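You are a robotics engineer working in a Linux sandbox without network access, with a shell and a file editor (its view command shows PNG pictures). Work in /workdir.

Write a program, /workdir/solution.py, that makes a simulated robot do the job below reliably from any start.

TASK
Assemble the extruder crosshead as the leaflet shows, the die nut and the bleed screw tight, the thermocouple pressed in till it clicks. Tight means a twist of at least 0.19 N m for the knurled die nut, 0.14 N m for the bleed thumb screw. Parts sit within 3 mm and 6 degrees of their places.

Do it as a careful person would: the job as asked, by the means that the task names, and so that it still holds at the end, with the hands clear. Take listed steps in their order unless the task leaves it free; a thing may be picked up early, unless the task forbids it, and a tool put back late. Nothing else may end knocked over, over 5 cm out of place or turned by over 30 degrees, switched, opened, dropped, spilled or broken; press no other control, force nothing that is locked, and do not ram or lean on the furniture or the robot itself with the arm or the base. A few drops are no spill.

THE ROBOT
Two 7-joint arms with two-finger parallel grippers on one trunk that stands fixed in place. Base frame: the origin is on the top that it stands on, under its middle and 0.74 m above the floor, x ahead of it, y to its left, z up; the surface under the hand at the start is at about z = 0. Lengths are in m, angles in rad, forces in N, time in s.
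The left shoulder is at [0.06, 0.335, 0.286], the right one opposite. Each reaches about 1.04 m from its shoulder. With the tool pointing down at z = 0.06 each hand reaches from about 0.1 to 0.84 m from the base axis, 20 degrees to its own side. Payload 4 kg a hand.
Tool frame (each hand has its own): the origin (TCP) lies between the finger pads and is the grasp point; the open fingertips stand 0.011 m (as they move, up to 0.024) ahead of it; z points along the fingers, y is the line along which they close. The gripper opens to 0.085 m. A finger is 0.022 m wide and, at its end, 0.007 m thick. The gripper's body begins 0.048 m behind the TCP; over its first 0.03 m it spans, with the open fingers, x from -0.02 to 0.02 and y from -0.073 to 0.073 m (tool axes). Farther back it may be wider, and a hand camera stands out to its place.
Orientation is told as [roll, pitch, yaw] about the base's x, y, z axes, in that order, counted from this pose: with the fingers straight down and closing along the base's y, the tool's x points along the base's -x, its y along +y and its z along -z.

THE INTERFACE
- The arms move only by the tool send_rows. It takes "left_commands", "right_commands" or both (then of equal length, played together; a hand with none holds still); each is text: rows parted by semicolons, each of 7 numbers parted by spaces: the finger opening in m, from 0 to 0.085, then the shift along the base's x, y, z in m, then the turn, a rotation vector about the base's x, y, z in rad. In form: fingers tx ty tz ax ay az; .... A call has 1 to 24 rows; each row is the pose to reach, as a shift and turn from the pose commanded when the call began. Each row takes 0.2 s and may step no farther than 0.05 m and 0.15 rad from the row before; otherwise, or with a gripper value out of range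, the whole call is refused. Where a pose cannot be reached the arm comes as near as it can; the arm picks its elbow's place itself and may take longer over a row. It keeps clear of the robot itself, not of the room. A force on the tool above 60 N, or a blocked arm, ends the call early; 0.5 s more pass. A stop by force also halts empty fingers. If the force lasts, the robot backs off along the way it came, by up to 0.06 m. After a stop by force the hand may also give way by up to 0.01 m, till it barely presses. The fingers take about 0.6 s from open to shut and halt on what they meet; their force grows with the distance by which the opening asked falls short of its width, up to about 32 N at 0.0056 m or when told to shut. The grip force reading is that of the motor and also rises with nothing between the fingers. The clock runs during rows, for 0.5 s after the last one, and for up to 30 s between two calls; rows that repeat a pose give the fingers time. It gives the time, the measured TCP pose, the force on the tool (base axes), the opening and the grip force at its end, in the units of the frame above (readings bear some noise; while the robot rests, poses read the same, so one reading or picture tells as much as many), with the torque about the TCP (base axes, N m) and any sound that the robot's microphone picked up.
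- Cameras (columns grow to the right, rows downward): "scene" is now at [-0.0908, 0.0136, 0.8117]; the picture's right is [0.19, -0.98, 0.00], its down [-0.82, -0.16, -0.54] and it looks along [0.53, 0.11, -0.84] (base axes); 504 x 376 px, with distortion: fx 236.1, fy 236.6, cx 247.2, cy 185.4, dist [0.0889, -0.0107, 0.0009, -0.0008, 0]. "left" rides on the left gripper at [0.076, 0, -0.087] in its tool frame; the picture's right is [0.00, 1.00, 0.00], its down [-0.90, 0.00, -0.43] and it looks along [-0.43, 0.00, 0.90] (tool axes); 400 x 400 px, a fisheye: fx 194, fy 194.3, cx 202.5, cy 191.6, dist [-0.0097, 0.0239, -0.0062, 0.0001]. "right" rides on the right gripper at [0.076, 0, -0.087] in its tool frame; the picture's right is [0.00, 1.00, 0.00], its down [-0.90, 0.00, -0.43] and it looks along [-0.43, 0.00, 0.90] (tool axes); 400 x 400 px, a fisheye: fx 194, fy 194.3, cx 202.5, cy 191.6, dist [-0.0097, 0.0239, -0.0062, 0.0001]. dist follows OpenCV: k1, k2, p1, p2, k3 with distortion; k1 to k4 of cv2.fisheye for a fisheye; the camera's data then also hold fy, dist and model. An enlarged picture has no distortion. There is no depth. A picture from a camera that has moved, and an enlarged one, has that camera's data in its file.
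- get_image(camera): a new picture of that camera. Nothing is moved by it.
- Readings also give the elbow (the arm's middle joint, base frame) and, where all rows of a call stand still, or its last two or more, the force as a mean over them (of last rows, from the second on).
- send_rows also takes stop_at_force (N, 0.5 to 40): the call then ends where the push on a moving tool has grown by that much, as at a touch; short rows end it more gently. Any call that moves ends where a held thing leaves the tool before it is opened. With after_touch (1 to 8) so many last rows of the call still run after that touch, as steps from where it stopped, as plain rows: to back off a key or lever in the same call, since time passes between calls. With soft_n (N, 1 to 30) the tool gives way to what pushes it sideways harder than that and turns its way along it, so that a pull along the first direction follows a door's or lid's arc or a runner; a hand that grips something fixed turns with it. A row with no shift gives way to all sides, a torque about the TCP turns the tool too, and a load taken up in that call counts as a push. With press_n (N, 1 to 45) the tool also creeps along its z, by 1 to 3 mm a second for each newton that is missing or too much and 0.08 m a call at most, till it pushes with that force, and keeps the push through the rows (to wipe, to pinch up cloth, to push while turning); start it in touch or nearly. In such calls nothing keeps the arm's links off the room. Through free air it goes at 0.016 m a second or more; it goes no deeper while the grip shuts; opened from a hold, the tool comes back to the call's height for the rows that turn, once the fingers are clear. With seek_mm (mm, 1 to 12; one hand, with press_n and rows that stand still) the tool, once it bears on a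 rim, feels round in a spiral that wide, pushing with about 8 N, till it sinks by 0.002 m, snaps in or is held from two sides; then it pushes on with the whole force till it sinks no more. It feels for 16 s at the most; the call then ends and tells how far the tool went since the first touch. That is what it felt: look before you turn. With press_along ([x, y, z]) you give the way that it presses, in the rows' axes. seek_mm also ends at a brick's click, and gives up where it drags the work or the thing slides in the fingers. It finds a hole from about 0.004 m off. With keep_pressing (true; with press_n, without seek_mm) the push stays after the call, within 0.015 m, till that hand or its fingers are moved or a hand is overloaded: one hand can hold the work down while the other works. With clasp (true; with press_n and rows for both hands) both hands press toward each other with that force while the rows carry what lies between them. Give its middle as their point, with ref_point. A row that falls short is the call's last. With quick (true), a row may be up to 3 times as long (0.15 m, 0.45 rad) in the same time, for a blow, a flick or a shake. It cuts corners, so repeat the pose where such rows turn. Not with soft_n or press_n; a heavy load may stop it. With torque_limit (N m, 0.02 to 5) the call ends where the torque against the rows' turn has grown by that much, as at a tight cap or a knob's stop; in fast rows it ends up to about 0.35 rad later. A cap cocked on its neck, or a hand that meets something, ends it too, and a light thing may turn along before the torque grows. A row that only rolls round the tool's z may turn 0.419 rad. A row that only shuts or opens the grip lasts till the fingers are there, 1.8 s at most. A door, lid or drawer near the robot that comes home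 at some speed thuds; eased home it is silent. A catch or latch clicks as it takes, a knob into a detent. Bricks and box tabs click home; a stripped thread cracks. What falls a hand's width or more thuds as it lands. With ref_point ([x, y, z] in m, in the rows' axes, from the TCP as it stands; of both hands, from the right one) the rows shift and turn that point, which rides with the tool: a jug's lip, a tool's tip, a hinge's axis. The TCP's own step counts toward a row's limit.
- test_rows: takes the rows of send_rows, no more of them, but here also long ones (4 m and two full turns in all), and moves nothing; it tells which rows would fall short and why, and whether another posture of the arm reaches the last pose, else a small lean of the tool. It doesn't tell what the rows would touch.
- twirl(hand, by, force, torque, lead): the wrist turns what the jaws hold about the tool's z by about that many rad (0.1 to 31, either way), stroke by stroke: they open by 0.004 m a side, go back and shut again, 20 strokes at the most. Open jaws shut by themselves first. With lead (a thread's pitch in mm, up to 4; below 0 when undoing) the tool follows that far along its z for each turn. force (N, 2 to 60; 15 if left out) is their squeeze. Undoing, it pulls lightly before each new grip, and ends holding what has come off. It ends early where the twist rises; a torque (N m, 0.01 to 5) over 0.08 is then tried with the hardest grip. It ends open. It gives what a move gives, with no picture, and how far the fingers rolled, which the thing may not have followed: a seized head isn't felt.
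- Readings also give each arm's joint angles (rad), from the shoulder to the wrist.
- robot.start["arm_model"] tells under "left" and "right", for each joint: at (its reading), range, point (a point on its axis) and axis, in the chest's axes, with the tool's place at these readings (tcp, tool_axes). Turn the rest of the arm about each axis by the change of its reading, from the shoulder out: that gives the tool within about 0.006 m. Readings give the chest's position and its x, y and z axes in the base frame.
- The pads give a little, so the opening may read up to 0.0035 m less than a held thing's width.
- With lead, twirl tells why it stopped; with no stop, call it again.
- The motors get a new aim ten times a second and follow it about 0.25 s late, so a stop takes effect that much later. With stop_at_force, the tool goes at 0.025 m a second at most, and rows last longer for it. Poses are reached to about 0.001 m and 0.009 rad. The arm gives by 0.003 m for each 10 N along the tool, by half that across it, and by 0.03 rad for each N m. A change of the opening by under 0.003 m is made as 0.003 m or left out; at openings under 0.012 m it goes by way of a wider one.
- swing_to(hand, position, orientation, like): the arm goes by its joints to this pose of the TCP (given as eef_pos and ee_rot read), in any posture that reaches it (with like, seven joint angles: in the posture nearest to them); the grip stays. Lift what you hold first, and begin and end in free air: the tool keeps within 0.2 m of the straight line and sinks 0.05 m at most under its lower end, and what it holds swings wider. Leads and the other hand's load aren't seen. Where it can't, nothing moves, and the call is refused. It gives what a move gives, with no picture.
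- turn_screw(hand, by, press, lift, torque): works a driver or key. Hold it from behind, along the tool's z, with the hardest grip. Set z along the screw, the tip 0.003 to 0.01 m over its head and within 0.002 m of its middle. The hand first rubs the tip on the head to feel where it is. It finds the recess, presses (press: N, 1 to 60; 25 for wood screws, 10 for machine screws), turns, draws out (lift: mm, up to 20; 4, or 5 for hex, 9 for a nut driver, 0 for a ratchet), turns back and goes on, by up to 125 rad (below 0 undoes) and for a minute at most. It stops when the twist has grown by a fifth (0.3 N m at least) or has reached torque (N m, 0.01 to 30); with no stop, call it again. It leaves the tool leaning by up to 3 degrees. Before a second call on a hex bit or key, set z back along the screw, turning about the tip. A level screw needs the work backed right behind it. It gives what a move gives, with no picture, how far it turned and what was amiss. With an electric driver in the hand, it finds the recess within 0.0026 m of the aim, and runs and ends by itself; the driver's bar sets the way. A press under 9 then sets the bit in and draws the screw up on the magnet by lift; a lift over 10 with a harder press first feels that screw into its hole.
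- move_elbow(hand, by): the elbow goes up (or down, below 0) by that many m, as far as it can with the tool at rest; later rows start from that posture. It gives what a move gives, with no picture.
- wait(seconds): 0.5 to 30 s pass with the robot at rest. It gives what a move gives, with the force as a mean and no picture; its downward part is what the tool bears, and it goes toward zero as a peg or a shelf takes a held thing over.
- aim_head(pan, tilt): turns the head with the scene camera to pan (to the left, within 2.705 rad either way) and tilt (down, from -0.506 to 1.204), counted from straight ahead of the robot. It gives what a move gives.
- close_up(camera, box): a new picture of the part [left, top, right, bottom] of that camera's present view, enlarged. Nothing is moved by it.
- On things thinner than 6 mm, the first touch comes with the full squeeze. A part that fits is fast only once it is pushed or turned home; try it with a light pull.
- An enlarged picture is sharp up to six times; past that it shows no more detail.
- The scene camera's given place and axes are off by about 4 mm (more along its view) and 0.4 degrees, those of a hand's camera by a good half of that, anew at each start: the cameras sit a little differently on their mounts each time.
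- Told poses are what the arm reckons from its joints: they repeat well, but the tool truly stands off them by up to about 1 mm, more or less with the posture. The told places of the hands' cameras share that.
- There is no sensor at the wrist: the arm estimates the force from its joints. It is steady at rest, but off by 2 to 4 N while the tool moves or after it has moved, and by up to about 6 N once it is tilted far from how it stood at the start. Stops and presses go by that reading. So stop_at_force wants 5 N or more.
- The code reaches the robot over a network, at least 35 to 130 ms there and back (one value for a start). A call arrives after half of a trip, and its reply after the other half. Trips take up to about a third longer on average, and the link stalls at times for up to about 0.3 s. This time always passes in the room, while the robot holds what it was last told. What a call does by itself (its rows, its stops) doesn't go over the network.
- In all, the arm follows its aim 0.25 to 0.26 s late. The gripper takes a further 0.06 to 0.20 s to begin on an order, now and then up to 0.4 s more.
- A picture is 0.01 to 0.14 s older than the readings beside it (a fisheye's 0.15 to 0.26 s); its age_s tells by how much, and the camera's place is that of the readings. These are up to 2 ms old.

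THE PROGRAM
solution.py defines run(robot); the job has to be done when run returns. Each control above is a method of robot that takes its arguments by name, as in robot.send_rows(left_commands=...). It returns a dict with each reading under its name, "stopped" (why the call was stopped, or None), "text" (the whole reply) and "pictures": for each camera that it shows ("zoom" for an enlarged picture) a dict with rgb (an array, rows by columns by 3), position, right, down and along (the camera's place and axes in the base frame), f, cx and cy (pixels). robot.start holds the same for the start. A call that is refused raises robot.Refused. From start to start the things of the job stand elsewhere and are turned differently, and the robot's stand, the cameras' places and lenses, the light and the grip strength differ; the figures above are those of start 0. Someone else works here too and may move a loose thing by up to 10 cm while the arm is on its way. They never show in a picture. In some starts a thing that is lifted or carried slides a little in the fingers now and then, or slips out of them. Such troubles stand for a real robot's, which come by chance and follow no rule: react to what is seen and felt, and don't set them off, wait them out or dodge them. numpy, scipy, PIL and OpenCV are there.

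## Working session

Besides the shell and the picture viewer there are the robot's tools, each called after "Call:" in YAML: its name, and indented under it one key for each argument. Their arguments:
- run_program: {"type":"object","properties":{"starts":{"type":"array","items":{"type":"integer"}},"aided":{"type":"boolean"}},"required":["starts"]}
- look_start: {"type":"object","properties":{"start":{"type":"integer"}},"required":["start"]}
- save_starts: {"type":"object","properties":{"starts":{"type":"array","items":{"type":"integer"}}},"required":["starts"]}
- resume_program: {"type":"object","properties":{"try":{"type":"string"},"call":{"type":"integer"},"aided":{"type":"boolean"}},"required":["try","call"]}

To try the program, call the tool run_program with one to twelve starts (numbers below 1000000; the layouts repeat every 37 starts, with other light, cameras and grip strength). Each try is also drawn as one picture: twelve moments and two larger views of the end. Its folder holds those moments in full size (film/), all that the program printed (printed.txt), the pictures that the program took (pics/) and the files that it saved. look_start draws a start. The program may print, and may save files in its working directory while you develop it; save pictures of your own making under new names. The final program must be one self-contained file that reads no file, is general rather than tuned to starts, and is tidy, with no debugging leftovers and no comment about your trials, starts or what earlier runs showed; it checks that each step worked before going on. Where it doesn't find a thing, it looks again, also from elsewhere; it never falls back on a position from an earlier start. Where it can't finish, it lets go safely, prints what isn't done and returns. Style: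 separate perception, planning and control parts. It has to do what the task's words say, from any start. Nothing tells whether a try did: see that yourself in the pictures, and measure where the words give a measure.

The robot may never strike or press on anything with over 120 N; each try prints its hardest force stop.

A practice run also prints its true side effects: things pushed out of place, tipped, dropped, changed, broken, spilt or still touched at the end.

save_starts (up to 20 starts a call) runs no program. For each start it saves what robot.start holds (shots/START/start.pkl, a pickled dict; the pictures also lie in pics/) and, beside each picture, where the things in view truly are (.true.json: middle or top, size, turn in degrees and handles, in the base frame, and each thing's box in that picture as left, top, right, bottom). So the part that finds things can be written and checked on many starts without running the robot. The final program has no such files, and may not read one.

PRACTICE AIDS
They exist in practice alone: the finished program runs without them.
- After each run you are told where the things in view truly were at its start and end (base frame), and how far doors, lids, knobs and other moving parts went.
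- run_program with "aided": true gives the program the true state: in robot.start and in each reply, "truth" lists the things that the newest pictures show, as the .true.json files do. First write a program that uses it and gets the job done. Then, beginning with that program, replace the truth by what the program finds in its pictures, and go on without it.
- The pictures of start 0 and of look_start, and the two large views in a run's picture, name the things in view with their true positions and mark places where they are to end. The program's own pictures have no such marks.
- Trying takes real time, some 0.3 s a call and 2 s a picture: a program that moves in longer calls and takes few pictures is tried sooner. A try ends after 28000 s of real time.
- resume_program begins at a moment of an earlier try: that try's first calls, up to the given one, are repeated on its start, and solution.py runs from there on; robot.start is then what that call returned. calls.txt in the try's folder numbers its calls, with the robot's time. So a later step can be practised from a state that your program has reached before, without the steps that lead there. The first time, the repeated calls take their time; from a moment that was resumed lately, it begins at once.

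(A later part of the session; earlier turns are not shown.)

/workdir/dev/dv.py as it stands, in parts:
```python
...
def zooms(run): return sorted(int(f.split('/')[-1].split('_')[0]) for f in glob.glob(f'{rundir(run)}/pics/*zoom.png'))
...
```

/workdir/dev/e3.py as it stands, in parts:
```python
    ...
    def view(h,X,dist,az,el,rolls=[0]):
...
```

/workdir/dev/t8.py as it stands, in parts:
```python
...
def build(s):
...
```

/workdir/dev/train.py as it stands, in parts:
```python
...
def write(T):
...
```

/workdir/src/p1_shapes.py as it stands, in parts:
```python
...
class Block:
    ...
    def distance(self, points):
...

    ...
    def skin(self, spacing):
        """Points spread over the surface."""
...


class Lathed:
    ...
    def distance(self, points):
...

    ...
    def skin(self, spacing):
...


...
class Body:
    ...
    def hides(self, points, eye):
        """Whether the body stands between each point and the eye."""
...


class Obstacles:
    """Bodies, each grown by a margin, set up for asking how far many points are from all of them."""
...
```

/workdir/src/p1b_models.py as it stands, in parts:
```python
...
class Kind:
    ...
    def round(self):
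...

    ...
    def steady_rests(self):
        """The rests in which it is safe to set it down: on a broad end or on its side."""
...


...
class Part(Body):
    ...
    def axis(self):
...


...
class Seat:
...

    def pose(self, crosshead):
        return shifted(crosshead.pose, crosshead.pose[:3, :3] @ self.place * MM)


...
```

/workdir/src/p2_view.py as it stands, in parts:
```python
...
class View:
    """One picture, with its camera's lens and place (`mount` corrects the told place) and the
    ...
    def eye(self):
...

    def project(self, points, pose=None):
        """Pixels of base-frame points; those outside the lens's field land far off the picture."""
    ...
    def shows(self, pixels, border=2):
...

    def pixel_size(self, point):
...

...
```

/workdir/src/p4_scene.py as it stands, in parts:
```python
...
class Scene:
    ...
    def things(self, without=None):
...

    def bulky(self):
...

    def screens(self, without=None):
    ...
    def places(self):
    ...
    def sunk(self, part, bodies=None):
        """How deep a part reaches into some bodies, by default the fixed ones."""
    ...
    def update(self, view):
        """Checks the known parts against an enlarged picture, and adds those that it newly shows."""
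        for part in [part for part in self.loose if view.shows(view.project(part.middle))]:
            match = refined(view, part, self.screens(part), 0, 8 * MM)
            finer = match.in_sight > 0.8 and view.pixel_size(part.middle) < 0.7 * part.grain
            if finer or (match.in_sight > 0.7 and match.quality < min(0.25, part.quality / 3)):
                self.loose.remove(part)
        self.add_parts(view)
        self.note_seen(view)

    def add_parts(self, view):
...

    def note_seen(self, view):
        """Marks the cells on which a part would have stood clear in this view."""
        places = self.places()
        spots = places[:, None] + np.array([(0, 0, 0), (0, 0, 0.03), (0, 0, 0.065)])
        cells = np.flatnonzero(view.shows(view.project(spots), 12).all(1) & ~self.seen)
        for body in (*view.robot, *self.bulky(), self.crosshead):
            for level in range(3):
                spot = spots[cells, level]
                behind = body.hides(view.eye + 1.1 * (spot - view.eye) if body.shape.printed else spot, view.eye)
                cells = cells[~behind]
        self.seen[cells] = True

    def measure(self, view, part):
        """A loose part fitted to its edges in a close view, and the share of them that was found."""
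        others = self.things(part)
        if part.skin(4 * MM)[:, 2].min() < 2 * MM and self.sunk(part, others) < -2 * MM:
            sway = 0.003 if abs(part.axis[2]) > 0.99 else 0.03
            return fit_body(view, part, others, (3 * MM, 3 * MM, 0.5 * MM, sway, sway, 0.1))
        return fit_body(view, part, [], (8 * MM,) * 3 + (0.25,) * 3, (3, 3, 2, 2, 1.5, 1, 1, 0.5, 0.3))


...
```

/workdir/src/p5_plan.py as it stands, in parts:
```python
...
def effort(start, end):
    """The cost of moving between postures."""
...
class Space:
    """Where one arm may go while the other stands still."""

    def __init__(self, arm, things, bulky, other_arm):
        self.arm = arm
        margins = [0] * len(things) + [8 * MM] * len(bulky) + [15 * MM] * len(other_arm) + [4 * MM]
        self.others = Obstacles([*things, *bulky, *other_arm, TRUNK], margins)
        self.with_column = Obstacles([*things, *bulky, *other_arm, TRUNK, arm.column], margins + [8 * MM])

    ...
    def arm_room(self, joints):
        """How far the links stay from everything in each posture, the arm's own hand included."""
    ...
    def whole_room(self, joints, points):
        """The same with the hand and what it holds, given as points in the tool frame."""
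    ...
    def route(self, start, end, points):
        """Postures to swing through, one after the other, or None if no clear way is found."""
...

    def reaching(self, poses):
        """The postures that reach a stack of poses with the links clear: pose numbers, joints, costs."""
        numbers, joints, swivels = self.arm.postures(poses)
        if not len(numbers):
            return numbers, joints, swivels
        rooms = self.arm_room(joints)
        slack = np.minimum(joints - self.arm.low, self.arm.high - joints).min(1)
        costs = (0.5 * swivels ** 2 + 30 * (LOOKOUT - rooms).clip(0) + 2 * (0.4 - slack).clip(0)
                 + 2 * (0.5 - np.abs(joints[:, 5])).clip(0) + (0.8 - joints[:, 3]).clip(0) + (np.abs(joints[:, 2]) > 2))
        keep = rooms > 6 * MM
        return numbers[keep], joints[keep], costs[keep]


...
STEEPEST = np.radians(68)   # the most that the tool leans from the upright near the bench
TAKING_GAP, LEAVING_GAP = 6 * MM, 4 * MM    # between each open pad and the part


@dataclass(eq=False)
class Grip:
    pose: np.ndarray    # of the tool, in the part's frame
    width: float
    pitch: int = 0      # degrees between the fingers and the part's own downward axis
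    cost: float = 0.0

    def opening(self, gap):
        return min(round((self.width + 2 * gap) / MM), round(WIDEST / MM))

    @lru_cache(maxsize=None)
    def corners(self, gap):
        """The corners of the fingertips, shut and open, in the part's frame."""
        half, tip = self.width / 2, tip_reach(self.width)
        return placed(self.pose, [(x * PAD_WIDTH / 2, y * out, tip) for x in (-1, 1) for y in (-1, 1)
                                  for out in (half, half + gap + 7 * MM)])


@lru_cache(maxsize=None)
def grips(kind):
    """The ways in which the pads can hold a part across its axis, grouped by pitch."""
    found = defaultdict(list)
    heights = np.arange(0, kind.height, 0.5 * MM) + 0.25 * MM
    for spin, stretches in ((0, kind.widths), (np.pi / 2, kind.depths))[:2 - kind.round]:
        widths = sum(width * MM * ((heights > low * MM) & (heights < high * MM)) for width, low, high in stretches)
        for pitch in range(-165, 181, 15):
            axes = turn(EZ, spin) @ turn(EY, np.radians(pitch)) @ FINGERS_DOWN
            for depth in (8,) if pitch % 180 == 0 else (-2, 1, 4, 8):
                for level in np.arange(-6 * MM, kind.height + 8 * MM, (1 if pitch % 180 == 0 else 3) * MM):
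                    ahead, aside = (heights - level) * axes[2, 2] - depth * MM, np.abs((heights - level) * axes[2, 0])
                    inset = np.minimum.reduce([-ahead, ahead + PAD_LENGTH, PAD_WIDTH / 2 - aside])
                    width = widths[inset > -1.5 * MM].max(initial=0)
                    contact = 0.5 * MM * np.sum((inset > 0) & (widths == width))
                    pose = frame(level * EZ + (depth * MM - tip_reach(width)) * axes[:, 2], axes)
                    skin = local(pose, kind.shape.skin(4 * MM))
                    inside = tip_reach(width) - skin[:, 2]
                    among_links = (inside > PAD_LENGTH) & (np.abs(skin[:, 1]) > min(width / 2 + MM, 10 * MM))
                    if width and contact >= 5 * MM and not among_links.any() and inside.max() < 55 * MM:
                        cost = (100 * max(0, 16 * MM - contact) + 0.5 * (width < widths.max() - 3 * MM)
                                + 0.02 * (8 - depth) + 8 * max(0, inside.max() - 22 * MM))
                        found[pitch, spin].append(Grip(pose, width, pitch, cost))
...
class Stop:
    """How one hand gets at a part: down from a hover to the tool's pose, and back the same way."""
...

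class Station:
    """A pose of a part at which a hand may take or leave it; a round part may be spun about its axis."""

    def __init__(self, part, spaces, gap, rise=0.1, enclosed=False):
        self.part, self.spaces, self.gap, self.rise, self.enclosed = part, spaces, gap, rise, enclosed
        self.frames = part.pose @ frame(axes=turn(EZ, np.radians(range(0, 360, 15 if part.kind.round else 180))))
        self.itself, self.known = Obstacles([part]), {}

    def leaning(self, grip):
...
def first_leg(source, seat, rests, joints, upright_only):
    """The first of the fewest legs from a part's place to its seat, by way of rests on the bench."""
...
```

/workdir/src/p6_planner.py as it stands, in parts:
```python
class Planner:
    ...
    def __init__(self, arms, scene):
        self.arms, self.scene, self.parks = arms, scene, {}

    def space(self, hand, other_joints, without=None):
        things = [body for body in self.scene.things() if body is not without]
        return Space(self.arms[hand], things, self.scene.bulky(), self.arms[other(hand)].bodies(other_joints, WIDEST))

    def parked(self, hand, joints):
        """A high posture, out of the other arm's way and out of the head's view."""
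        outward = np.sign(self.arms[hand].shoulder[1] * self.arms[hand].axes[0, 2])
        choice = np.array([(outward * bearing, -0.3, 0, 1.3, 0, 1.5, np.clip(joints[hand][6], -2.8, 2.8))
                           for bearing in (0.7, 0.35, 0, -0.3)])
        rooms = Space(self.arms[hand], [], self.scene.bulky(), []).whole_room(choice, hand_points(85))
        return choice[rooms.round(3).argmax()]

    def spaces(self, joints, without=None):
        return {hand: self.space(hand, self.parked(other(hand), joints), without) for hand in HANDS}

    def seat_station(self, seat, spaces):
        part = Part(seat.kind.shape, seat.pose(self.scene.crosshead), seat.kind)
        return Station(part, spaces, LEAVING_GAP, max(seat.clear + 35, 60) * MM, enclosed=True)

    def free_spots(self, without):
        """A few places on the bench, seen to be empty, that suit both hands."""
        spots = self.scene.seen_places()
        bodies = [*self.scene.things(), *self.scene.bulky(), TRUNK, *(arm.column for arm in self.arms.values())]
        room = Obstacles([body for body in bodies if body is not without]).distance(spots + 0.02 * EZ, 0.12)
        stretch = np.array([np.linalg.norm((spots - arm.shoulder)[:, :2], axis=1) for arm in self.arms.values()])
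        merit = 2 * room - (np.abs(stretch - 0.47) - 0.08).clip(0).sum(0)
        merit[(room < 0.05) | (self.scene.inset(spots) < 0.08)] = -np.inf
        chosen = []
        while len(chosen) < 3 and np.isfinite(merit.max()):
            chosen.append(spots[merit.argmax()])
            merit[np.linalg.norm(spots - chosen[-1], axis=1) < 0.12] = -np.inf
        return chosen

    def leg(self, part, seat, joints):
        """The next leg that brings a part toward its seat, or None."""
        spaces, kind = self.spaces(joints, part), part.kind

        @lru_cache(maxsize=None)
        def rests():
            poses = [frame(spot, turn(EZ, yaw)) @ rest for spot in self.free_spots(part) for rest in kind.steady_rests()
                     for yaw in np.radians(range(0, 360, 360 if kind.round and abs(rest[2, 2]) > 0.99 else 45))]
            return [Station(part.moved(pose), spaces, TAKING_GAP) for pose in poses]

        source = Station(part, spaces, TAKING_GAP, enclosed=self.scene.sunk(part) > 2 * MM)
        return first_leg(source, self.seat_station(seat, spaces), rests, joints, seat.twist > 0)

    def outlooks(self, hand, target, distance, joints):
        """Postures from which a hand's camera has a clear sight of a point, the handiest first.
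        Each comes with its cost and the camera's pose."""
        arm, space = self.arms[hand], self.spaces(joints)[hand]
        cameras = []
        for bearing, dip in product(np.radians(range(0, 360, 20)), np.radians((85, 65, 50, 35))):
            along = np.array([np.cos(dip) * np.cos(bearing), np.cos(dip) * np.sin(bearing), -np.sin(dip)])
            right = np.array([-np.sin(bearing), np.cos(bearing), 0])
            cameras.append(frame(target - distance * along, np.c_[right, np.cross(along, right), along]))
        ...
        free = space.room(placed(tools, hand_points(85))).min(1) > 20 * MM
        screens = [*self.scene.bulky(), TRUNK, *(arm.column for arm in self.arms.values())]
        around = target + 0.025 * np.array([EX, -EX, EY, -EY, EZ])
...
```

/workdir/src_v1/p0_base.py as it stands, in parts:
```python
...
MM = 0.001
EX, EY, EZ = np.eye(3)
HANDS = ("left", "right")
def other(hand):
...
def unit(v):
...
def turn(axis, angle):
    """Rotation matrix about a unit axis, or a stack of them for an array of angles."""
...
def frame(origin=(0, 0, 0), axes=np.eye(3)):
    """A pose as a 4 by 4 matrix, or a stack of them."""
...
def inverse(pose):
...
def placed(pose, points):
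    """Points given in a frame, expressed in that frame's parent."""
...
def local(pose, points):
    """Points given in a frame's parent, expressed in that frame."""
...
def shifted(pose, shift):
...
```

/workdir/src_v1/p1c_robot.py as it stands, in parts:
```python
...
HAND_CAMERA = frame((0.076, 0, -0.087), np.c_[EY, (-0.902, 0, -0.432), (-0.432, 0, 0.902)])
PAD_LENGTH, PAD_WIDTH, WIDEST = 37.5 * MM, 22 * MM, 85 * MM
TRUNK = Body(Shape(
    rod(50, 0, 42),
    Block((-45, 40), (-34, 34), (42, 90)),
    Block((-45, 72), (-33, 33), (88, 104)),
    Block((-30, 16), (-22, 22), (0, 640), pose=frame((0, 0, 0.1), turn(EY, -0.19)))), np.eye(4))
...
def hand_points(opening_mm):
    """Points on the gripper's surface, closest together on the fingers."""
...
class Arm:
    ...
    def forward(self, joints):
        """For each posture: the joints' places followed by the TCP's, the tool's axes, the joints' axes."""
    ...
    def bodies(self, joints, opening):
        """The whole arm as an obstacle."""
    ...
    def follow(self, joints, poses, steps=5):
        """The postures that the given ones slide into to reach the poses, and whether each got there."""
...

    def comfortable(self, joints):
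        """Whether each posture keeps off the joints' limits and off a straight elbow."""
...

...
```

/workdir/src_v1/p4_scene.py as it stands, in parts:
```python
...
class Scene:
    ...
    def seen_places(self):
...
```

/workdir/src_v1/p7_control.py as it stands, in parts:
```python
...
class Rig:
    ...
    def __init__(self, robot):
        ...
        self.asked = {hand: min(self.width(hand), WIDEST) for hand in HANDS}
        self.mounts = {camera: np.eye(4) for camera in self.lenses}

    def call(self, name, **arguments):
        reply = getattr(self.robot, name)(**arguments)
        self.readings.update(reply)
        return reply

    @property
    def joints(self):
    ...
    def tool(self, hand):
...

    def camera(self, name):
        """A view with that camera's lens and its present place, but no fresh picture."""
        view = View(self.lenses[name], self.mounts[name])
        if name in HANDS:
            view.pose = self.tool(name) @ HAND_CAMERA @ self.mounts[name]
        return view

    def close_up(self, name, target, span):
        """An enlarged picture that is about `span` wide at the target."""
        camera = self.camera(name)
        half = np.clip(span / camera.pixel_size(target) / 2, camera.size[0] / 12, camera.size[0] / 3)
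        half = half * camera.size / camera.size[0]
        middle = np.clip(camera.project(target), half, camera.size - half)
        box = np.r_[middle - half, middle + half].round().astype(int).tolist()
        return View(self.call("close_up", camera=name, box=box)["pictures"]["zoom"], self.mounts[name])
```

View /workdir/pics/m.png

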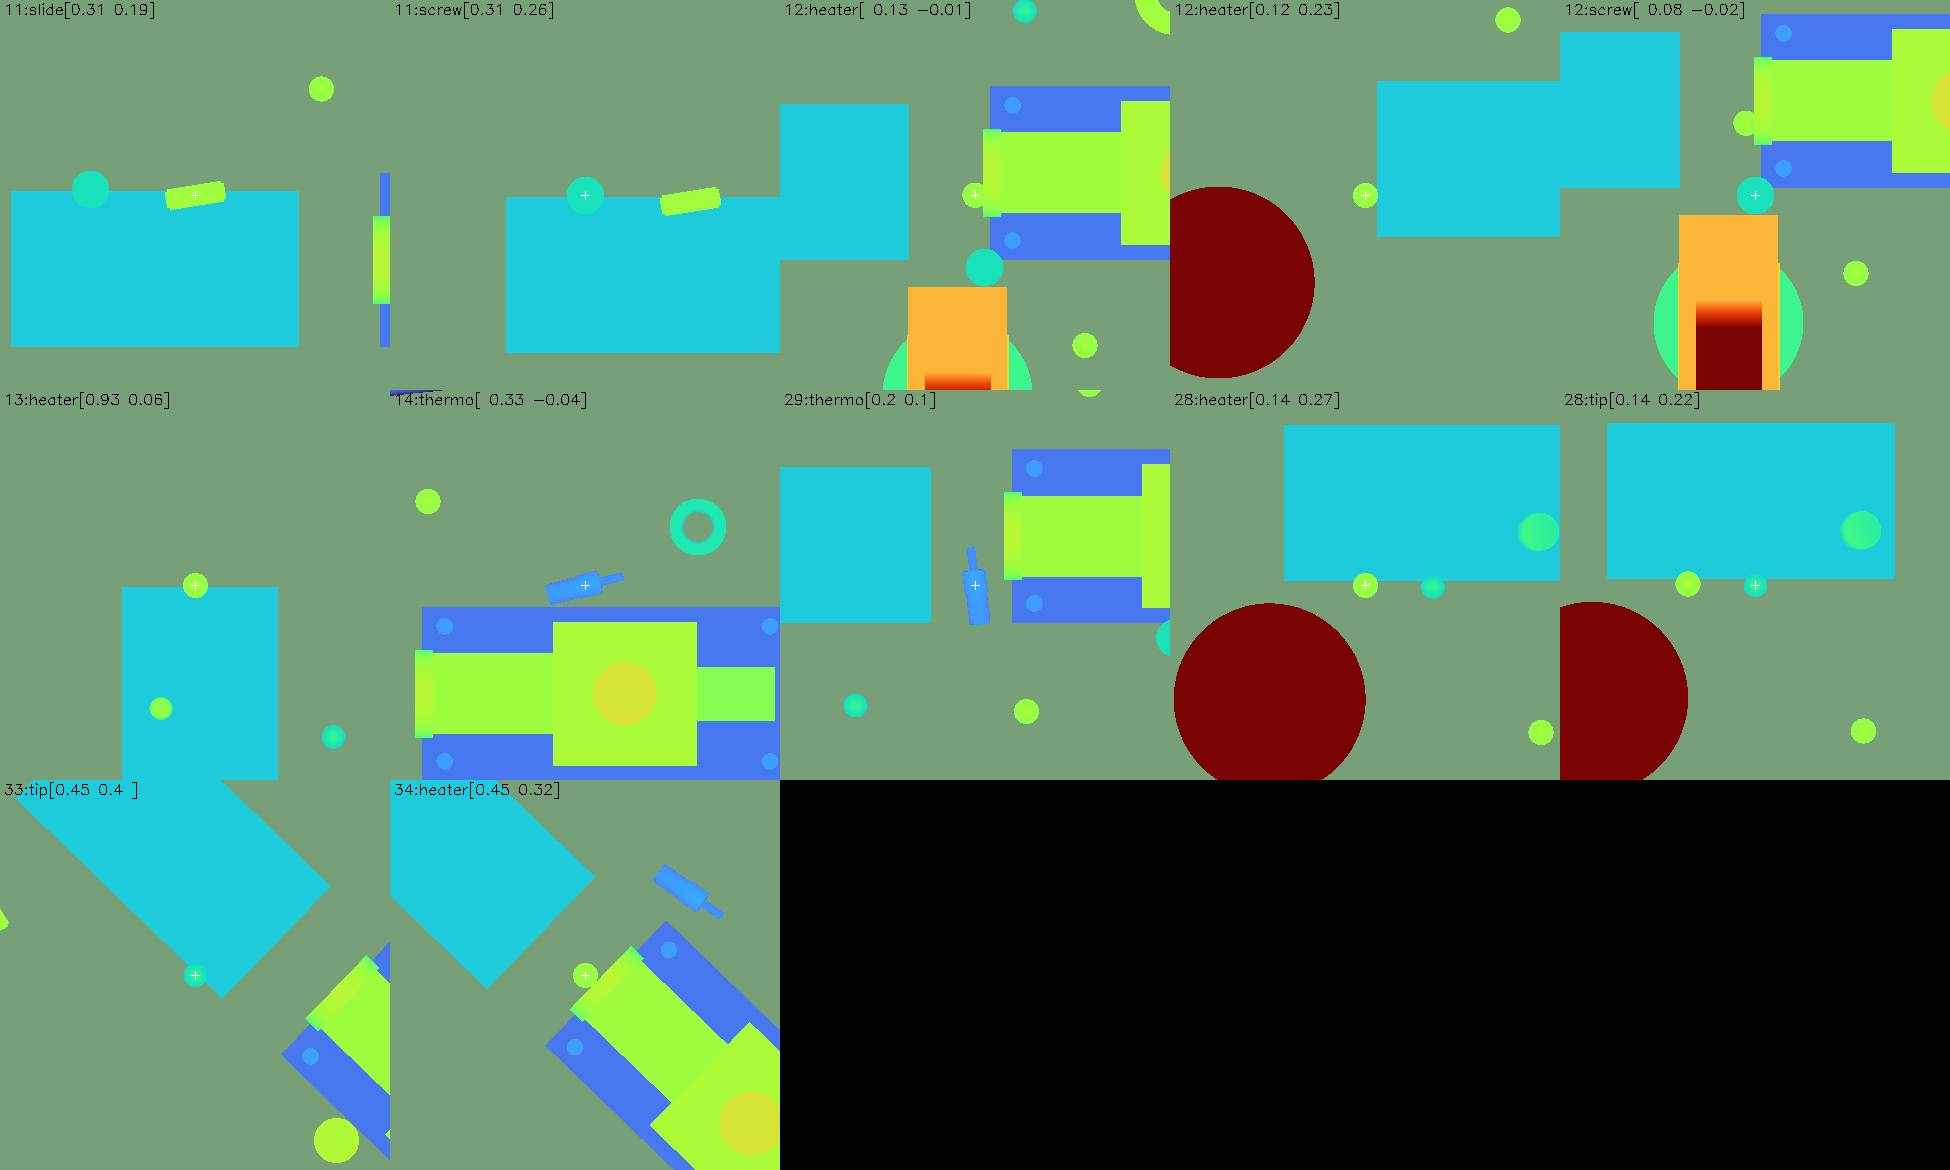

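```bash
cd /workdir; python3 - <<'E'
s=open('src/p6_planner.py').read()
a=s.index('    def space(self'); b=s.index('    def spaces(self')
s=s[:a]+'''    def space(self, hand, other_joints, without=None):
        other_arm = self.arms[other(hand)].bodies(other_joints, WIDEST)
        return Space(self.arms[hand], self.scene.things(without), self.scene.bulky(), other_arm)

    def parked(self, hand, joints):
        """A high posture, out of the other arm's way and out of the head's view."""
        outward = np.sign(self.arms[hand].shoulder[1] * self.arms[hand].axes[0, 2])
        choice = np.array([(outward * bearing, lean, 0, 1 - lean, 0, 1.5, np.clip(joints[hand][6], -2.8, 2.8))
                           for bearing in (0.7, 0.35, 0, -0.3) for lean in (-0.3, 0.1)])
        rooms = Space(self.arms[hand], [], self.scene.bulky(), [], 0.04).whole_room(choice, hand_points(85))
        return choice[rooms.round(3).argmax()]

'''+s[b:]
s=s.replace("self.arms, self.scene, self.parks = arms, scene, {}","self.arms, self.scene = arms, scene")
s=s.replace("spots = self.scene.seen_places()","spots = self.scene.places()[self.scene.seen]")
s=s.replace('''        bodies = [*self.scene.things(), *self.scene.bulky(), TRUNK, *(arm.column for arm in self.arms.values())]
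        room = Obstacles([body for body in bodies if body is not without]).distance(spots + 0.02 * EZ, 0.12)
''','''        room = Obstacles([*self.scene.screens(without), *self.stands]).distance(spots + 0.02 * EZ, 0.12)
''')
s=s.replace("self.arms, self.scene = arms, scene","self.arms, self.scene = arms, scene\n        self.stands = [TRUNK, *(arm.column for arm in arms.values())]")
s=s.replace("screens = [*self.scene.bulky(), TRUNK, *(arm.column for arm in self.arms.values())]","screens = [*self.scene.bulky(), *self.stands]")
open('src/p6_planner.py','w').write(s)
s=open('src/p5_plan.py').read()
s=s.replace('''    def __init__(self, arm, things, bulky, other_arm):
        self.arm = arm
        margins = [0] * len(things) + [8 * MM] * len(bulky) +''','''    def __init__(self, arm, things, bulky, other_arm, berth=8 * MM):
        self.arm = arm
        margins = [0] * len(things) + [berth] * len(bulky) +''')
open('src/p5_plan.py','w').write(s)
E
cd dev; export OMP_NUM_THREADS=1 OPENBLAS_NUM_THREADS=1; cat > t15.py <<'E'
from t8 import *
for s in map(int,sys.argv[1:]):
    S,sc,pl=build(s); J={h:np.array(S[h+'_joint angles']) for h in HANDS}; L=sc.leaflet; sc.leaflet=None; sc.loose=[]; o=[]; t0=time.time()
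    def go(h,q):
        sp=pl.space(h,J[other(h)]); r=sp.route(J[h],q,hand_points(85))
        if r is None:
            path=J[h]+np.linspace(0,1,12)[:,None]*(q-J[h]); print(h,J[h].round(2),q.round(2),(sp.arm_room(path)*1000).round(),(sp.whole_room(path,hand_points(85))*1000).round(),sep='\n  ')
        J[h]=q; return '!' if r is None else '+'*(len(r)-1)
    for h in HANDS: q=pl.parked(h,J); o.append(str(q[:2])+go(h,q))
    sc.leaflet=L
    for h in HANDS:
        c=list(pl.outlooks(h,sc.crosshead.middle,.25,J)); o.append('%s %d'%(h,len(c)))
        if c: o.append(go(h,c[0][1])); o.append(go(h,pl.parked(h,J)))
    print(s,'%.1f'%(time.time()-t0),*o)
E
python3 t15.py 0 1 3 4 7 8 12 13 19 21 25 31 35 36
```

```text
0 0.4 [-0.7 -0.3] [0.3 0.1] left 62   right 52  
1 0.5 [-0.7 -0.3] [-0.  -0.3] left 63   right 49  
3 0.4 [-0.7 -0.3] [-0.7 -0.3] left 42   right 40  
4 0.4 [-0.7 -0.3] [0.3 0.1] left 62   right 53  
7 0.4 [-0.7 -0.3] [0.3 0.1] left 62   right 51  
8 0.5 [-0.7 -0.3] [-0.7 -0.3]+ left 62   right 57  
12 0.4 [-0.7 -0.3] [-0.7 -0.3] left 47   right 45  
13 0.4 [-0.7 -0.3] [0.3 0.1] left 60   right 51  
19 0.6 [-0.7 -0.3] [-0.35  0.1 ]+ left 56   right 51 + 
21 0.4 [-0.7 -0.3] [0.3 0.1] left 60   right 49  
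25 0.4 [-0.7 -0.3] [0.3 0.1] left 62   right 51  
31 0.5 [-0.7 -0.3] [0.3 0.1]+ left 62   right 51  
35 0.5 [-0.7 -0.3] [-0.7 -0.3] left 57   right 62  
36 0.4 [-0.7 -0.3] [-0.7 -0.3]+ left 47   right 46  
```

```bash
cd /workdir; python3 - <<'E'
s=open('src/p1c_robot.py').read()
s=s.replace('''    def comfortable(self, joints):''','''    def strides(self, start, end):
        """A swing cut into pieces along each of which the tool keeps near the straight line."""
        path = self.forward(np.linspace(start, end, 9))[0][:, 7]
        astray = np.linalg.norm(path - np.linspace(path[0], path[-1], 9), axis=1).max()
        if astray < 0.15 and path[:, 2].min() > path[[0, -1], 2].min() - 0.03:
            return [end]
        return self.strides(start, (start + end) / 2) + self.strides((start + end) / 2, end)

    def comfortable(self, joints):''')
open('src/p1c_robot.py','w').write(s)

s=open('src/p4_scene.py').read()
s=s.replace('''        self.note_seen(view)
''','''        self.seen |= self.clear_in(view)
''')
a=s.index('    def note_seen('); b=s.index('    def measure(')
s=s[:a]+'''    def clear_in(self, view):
        """For each cell, whether a part on it would stand clear in a view."""
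        spots = self.places()[:, None] + np.array([0.002, 0.03, 0.065])[:, None] * EZ
        clear = view.shows(view.project(spots), 12).all(1)
        for body, level in product((*view.robot, *self.bulky(), self.crosshead), range(3)):
            spot = spots[clear, level]
            clear[clear] = ~body.hides(view.eye + 1.15 * (spot - view.eye) if body.shape.printed else spot, view.eye)
        return clear

'''+s[b:]
open('src/p4_scene.py','w').write(s)

s=open('src/p5_plan.py').read()
a=s.index('class Station:'); b=s.index('@dataclass(eq=False)\nclass Leg:')
s=s[:a]+'''@dataclass(eq=False)
class Station:
    """A pose of a part at which a hand may take or leave it; a round part may be spun about its axis."""
    part: Part
    spaces: dict
    gap: float              # between each open pad and the part
    rise: float = 0.1       # from the part's pose to the hover
    enclosed: bool = False  # the part can only come and go along its axis
    stroke: float = 0.0     # how far the tool has to be free to roll either way
    leeway: float = 0.0     # given up of the clearance that the fingers should have

    def __post_init__(self):
        spins = np.radians(range(0, 360, 15 if self.part.kind.round else 180))
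        self.frames, self.itself, self.known = self.part.pose @ frame(axes=turn(EZ, spins)), Obstacles([self.part]), {}

    def leaning(self, grip):
        """For each spin, the cost of how the tool would lean with this grip."""
        roll, down = grip.pose[:3, 1:3].T @ self.frames[:, 2, :3].T
        lean = np.arccos(np.clip(-down, -1, 1))
        return np.where((lean < STEEPEST) & (np.abs(roll) < 0.55), 0.9 * lean ** 1.5 + 2 * np.abs(roll), np.inf)

    def costs(self, group):
        """For each of some like grips and each spin, the cost of leaning and of tight fingertips."""
        if group not in self.known:
            costs = np.tile(self.leaning(group[0]), (len(group), 1))
            usable = np.isfinite(costs[0])
            corners = placed(self.frames[usable], np.array([grip.corners(self.gap) for grip in group])[:, None])
            rooms = np.minimum(self.spaces["left"].others.distance(corners, 4 * MM), corners[..., 2]).min(2)
            costs[:, usable] += np.where(rooms + self.leeway > 1.4 * MM, 150 * (4 * MM - rooms), np.inf)
            self.known[group] = costs
        return self.known[group]

    def stops(self, hand, grip):
        """The ways in which a hand can use a grip here."""
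        if (hand, grip) not in self.known:
            tools = self.frames @ grip.pose
            ways = [np.tile(self.part.axis if self.enclosed else EZ, (len(tools), 1))]
            if not self.enclosed and (tools[:, 2, 2] > -0.99).any():
                ways.append(unit(0.15 * EZ - tools[:, :3, 2]))
            found = (self.stops_along(self.spaces[hand], grip, tools, way) for way in ways)
            self.known[hand, grip] = next((stops for stops in found if stops), [])
        return self.known[hand, grip]

    def handiest(self, hand, grip, joints, weight=1.0):
        """The stops, first those that are cheap and near a posture."""
        return sorted(self.stops(hand, grip), key=lambda stop: stop.cost + weight * effort(joints, stop.joints))

    def crowding(self, space, grip, tool, way):
        """The cost of how near the hand and its load come to things between a tool pose and its hover."""
        points, load = hand_points(grip.opening(self.gap)), local(grip.pose, self.part.shape.skin(6 * MM))
        path = shifted(tool, np.array([0, 0.12, 0.3, 0.5, 0.75, 1])[:, None] * self.rise * way)
        swept = placed(path[:2], points)
        if min(space.room(swept).min(), self.itself.distance(swept, 2 * MM).min()) + self.leeway < MM:
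            return np.inf
        rolled = tool @ frame(axes=turn(EZ, self.stroke * np.array([-1, -0.5, 0.5, 1])))
        hand_rooms = space.room(placed(np.vstack([rolled, path[2:]]) if self.stroke else path[2:], points)).min(1)
        load_rooms = space.room(placed(path[-1 if self.enclosed else 1:], load)).min(1)
        if hand_rooms.min() + self.leeway < 2 * MM or min(hand_rooms[-1], load_rooms[-1]) + self.leeway < 8 * MM:
            return np.inf
        if load_rooms.min() < min(space.room(placed(tool, load)[load @ tool[2, :3] + tool[2, 3] > 4 * MM]).min(), 2 * MM) - MM:
            return np.inf
        return 80 * max(0, 10 * MM - min(space.room(swept[0, swept[0, :, 2] > 12 * MM]).min(), hand_rooms.min()))

    def stops_along(self, space, grip, tools, ways):
        costs = self.costs((grip,))[0]
        tools, ways, costs = (values[np.isfinite(costs)] for values in (tools, ways, costs))
        spins, joints, strains = space.reaching(tools)
        for spin in np.unique(spins):
            costs[spin] += self.crowding(space, grip, tools[spin], ways[spin])
        costs = costs[spins] + strains + self.stroke * (np.abs(joints[:, 6]) - 1).clip(0)
        order = np.argsort(costs)[:min(80, np.isfinite(costs).sum())]
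        if not len(order):
            return []
        spins, joints, costs, hovers = spins[order], joints[order], costs[order], shifted(tools, self.rise * ways)
        above, reached = space.arm.follow(joints, hovers[spins], 4)
        reached &= (space.arm_room(above) > 10 * MM) & (np.abs(above - joints).max(1) < 0.9)
        if self.stroke:
            reached &= space.rolls(joints, tools[spins], self.stroke)
        return [Stop(tools[spin], hovers[spin], posture, cost)
                for spin, posture, cost in zip(spins[reached], above[reached], costs[reached])]


'''+s[b:]
s=s.replace('''    def reaching(self, poses):''','''    def rolls(self, joints, tools, stroke):
        """Whether the arm stays clear as the tool rolls either way from each posture."""
        ends = [self.arm.follow(joints, tools @ frame(axes=turn(EZ, angle)), 7) for angle in (-stroke, stroke)]
        return np.all([reached & (self.arm_room(rolled) > 20 * MM) for rolled, reached in ends], axis=0)

    def reaching(self, poses):''')
s=s.replace("            return numbers, joints, swivels\n        rooms","            return numbers, joints, swivels\n        rooms")
s=s.replace('''TAKING_GAP, LEAVING_GAP''','''STROKE = 1.4                # how far the wrist rolls either way while it screws a part in
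TAKING_GAP, LEAVING_GAP''',1)
open('src/p5_plan.py','w').write(s)

s=open('src/p6_planner.py').read()
a=s.index('    def seat_station('); b=s.index('    def free_spots(')
s=s[:a]+'''    def at_part(self, part, joints):
        """The station at which a loose part is taken."""
        return Station(part, self.spaces(joints, part), TAKING_GAP, enclosed=self.scene.sunk(part) > 2 * MM)

    def at_seat(self, seat, spaces):
        gap, stroke = (TAKING_GAP, STROKE) if seat.twist else (LEAVING_GAP, 0)
        return Station(seat.part(self.scene.crosshead), spaces, gap, max(seat.clear + 30, 50) * MM, True, stroke)

    def at_rests(self, kind, spaces, without=None):
        """Stations at which a part may be set down on the bench."""
        poses = [frame(spot, turn(EZ, yaw)) @ rest for spot in self.free_spots(without) for rest in kind.steady_rests()
                 for yaw in np.radians(range(0, 360, 360 if kind.round and abs(rest[2, 2]) > 0.99 else 45))]
        return [Station(Part(kind.shape, pose, kind), spaces, TAKING_GAP) for pose in poses]

'''+s[b:]
a=s.index('        spaces, kind = self.spaces(joints, part)'); b=s.index('    def outlooks(')
s=s[:a]+'''        source = self.at_part(part, joints)
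        rests = lru_cache(lambda: self.at_rests(part.kind, source.spaces, part))
        return first_leg(source, self.at_seat(seat, source.spaces), rests, joints, seat.twist > 0)

'''+s[b:]
open('src/p6_planner.py','w').write(s)

s=open('src/p1b_models.py').read()
s=s.replace('''    def pose(self, crosshead):
        return shifted(crosshead.pose, crosshead.pose[:3, :3] @ self.place * MM)
''','''    def part(self, crosshead):
        """The part at home."""
        return Part(self.kind.shape, crosshead.pose @ frame(np.array(self.place) * MM), self.kind)
''')
open('src/p1b_models.py','w').write(s)

s=open('src/p7_control.py').read()
s=s.replace('''        self.mounts = {camera: np.eye(4) for camera in self.lenses}
''','''        self.mounts, self.sounds = {camera: np.eye(4) for camera in self.lenses}, ""
''')
s=s.replace('''        self.readings.update(reply)
''','''        self.readings.update(reply)
        self.sounds += "".join(line for line in reply["text"].splitlines() if line.startswith("heard"))
''')
a=s.index('    def camera(self')
s=s[:a]+'''    def camera(self, name):
        """A view with that camera's lens and its present place, but no fresh picture."""
        view = View(self.lenses[name], self.mounts[name], self.bodies())
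        if name in HANDS:
            view.pose = self.tool(name) @ HAND_CAMERA @ self.mounts[name]
        return view

    def aim_head(self, target):
        """Turns the head toward a point, and gives its whole view."""
        x, y, z = target - self.camera("scene").eye
        self.call("aim_head", pan=float(np.arctan2(y, x)), tilt=float(min(np.arctan2(-z, np.hypot(x, y)), 1.2)))
        self.call("wait", seconds=0.5)
        self.lenses["scene"] = self.call("get_image", camera="scene")["pictures"]["scene"]
        return self.camera("scene")

    def close_up(self, name, target, span):
        """An enlarged picture that is about `span` wide at the target."""
        camera = self.camera(name)
        half = np.clip(span / camera.pixel_size(target) / 2, camera.size[0] / 12, camera.size[0] / 3)
        half = half * camera.size / camera.size[0]
        middle = np.clip(camera.project(target), half, camera.size - half)
        box = np.r_[middle - half, middle + half].round().astype(int).tolist()
        view = View(self.call("close_up", camera=name, box=box)["pictures"]["zoom"], np.eye(4), camera.robot)
        view.aim = inverse(camera.pose @ inverse(self.mounts[name])) @ view.told
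        return view
'''
open('src/p7_control.py','w').write(s)
E
cd dev; python3 - <<'E'
from dv import *
for n in zooms('009_start5')[:3]:
    p=load('009_start5',n); print({k:v for k,v in p.items() if k!='rgb'})
print(open('/workdir/runs/009_start5/calls.txt').read()[:900])
print({k:v for k,v in load('009_start5',7).items() if k!='rgb'})
E
```

```text
{'position': array([0.0668, 0.041 , 0.2558]), 'right': array([-0.4191,  0.908 ,  0.0023]), 'down': array([0.8192, 0.3771, 0.432 ]), 'along': array([ 0.3914,  0.183 , -0.9019]), 'f': 667.0, 'cx': 199.8, 'cy': 288.6, 'age_s': 0.201}
{'position': array([ 0.1383, -0.0264,  0.2306]), 'right': array([ 0.    ,  1.    , -0.0011]), 'down': array([0.9031, 0.0004, 0.4293]), 'along': array([ 0.4293, -0.001 , -0.9031]), 'f': 524.6, 'cx': 199.8, 'cy': 190.6, 'age_s': 0.214}
{'position': array([ 0.1395, -0.0272,  0.2432]), 'right': array([-0.0012,  1.    ,  0.004 ]), 'down': array([ 0.9064, -0.0006,  0.4225]), 'along': array([ 0.4225,  0.0042, -0.9063]), 'f': 545.9, 'cx': 201.4, 'cy': 221.7, 'age_s': 0.208}
1 4.0 s swing_to
2 6.9 s swing_to
3 8.0 s wait
4 8.1 s get_image
5 8.2 s get_image
6 8.2 s get_image
7 10.8 s send_rows
8 16.8 s swing_to
9 18.0 s send_rows
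10 18.1 s close_up
11 19.5 s send_rows
12 20.9 s send_rows
13 22.3 s send_rows
14 23.9 s send_rows
15 25.2 s swing_to
16 26.7 s send_rows
17 26.8 s close_up
18 29.7 s send_rows
19 30.9 s send_rows
20 32.5 s send_rows
21 32.5 s close_up
22 33.7 s send_rows
23 37.1 s swing_to
24 38.3 s send_rows
25 38.4 s close_up
26 39.8 s send_rows
27 41.2 s send_rows
28 42.4 s send_rows
29 44.0 s send_rows
30 47.1 s swing_to
31 48.5 s send_rows
32 48.6 s close_up
33 51.6 s send_rows
34 52.8 s send_rows
35 54.4 s send_rows
36 54.4 s close_up
37 56.4 s send_rows
38 58.6 s swing_to
39 59.8 s send_rows
40 59.9 s close_up
41 61.5 s send_rows
42 62.8 s send_rows
43 64.0 s send_rows
44 65.6 s send_rows
45 68.0 s swing_to
46 69.4 s send_rows
47 69.5 s close
{'position': array([-0.1047,  0.0108,  0.7988]), 'right': array([ 0.1927, -0.9813,  0.    ]), 'down': array([-0.9146, -0.1796, -0.3624]), 'along': array([ 0.3556,  0.0698, -0.932 ]), 'f': 250.4, 'cx': 247.2, 'cy': 185.4, 'fy': 250.9, 'dist': array([ 0.0889, -0.0107,  0.0009, -0.0008,  0.    ]), 'model': 'radial', 'age_s': 0.108}
```

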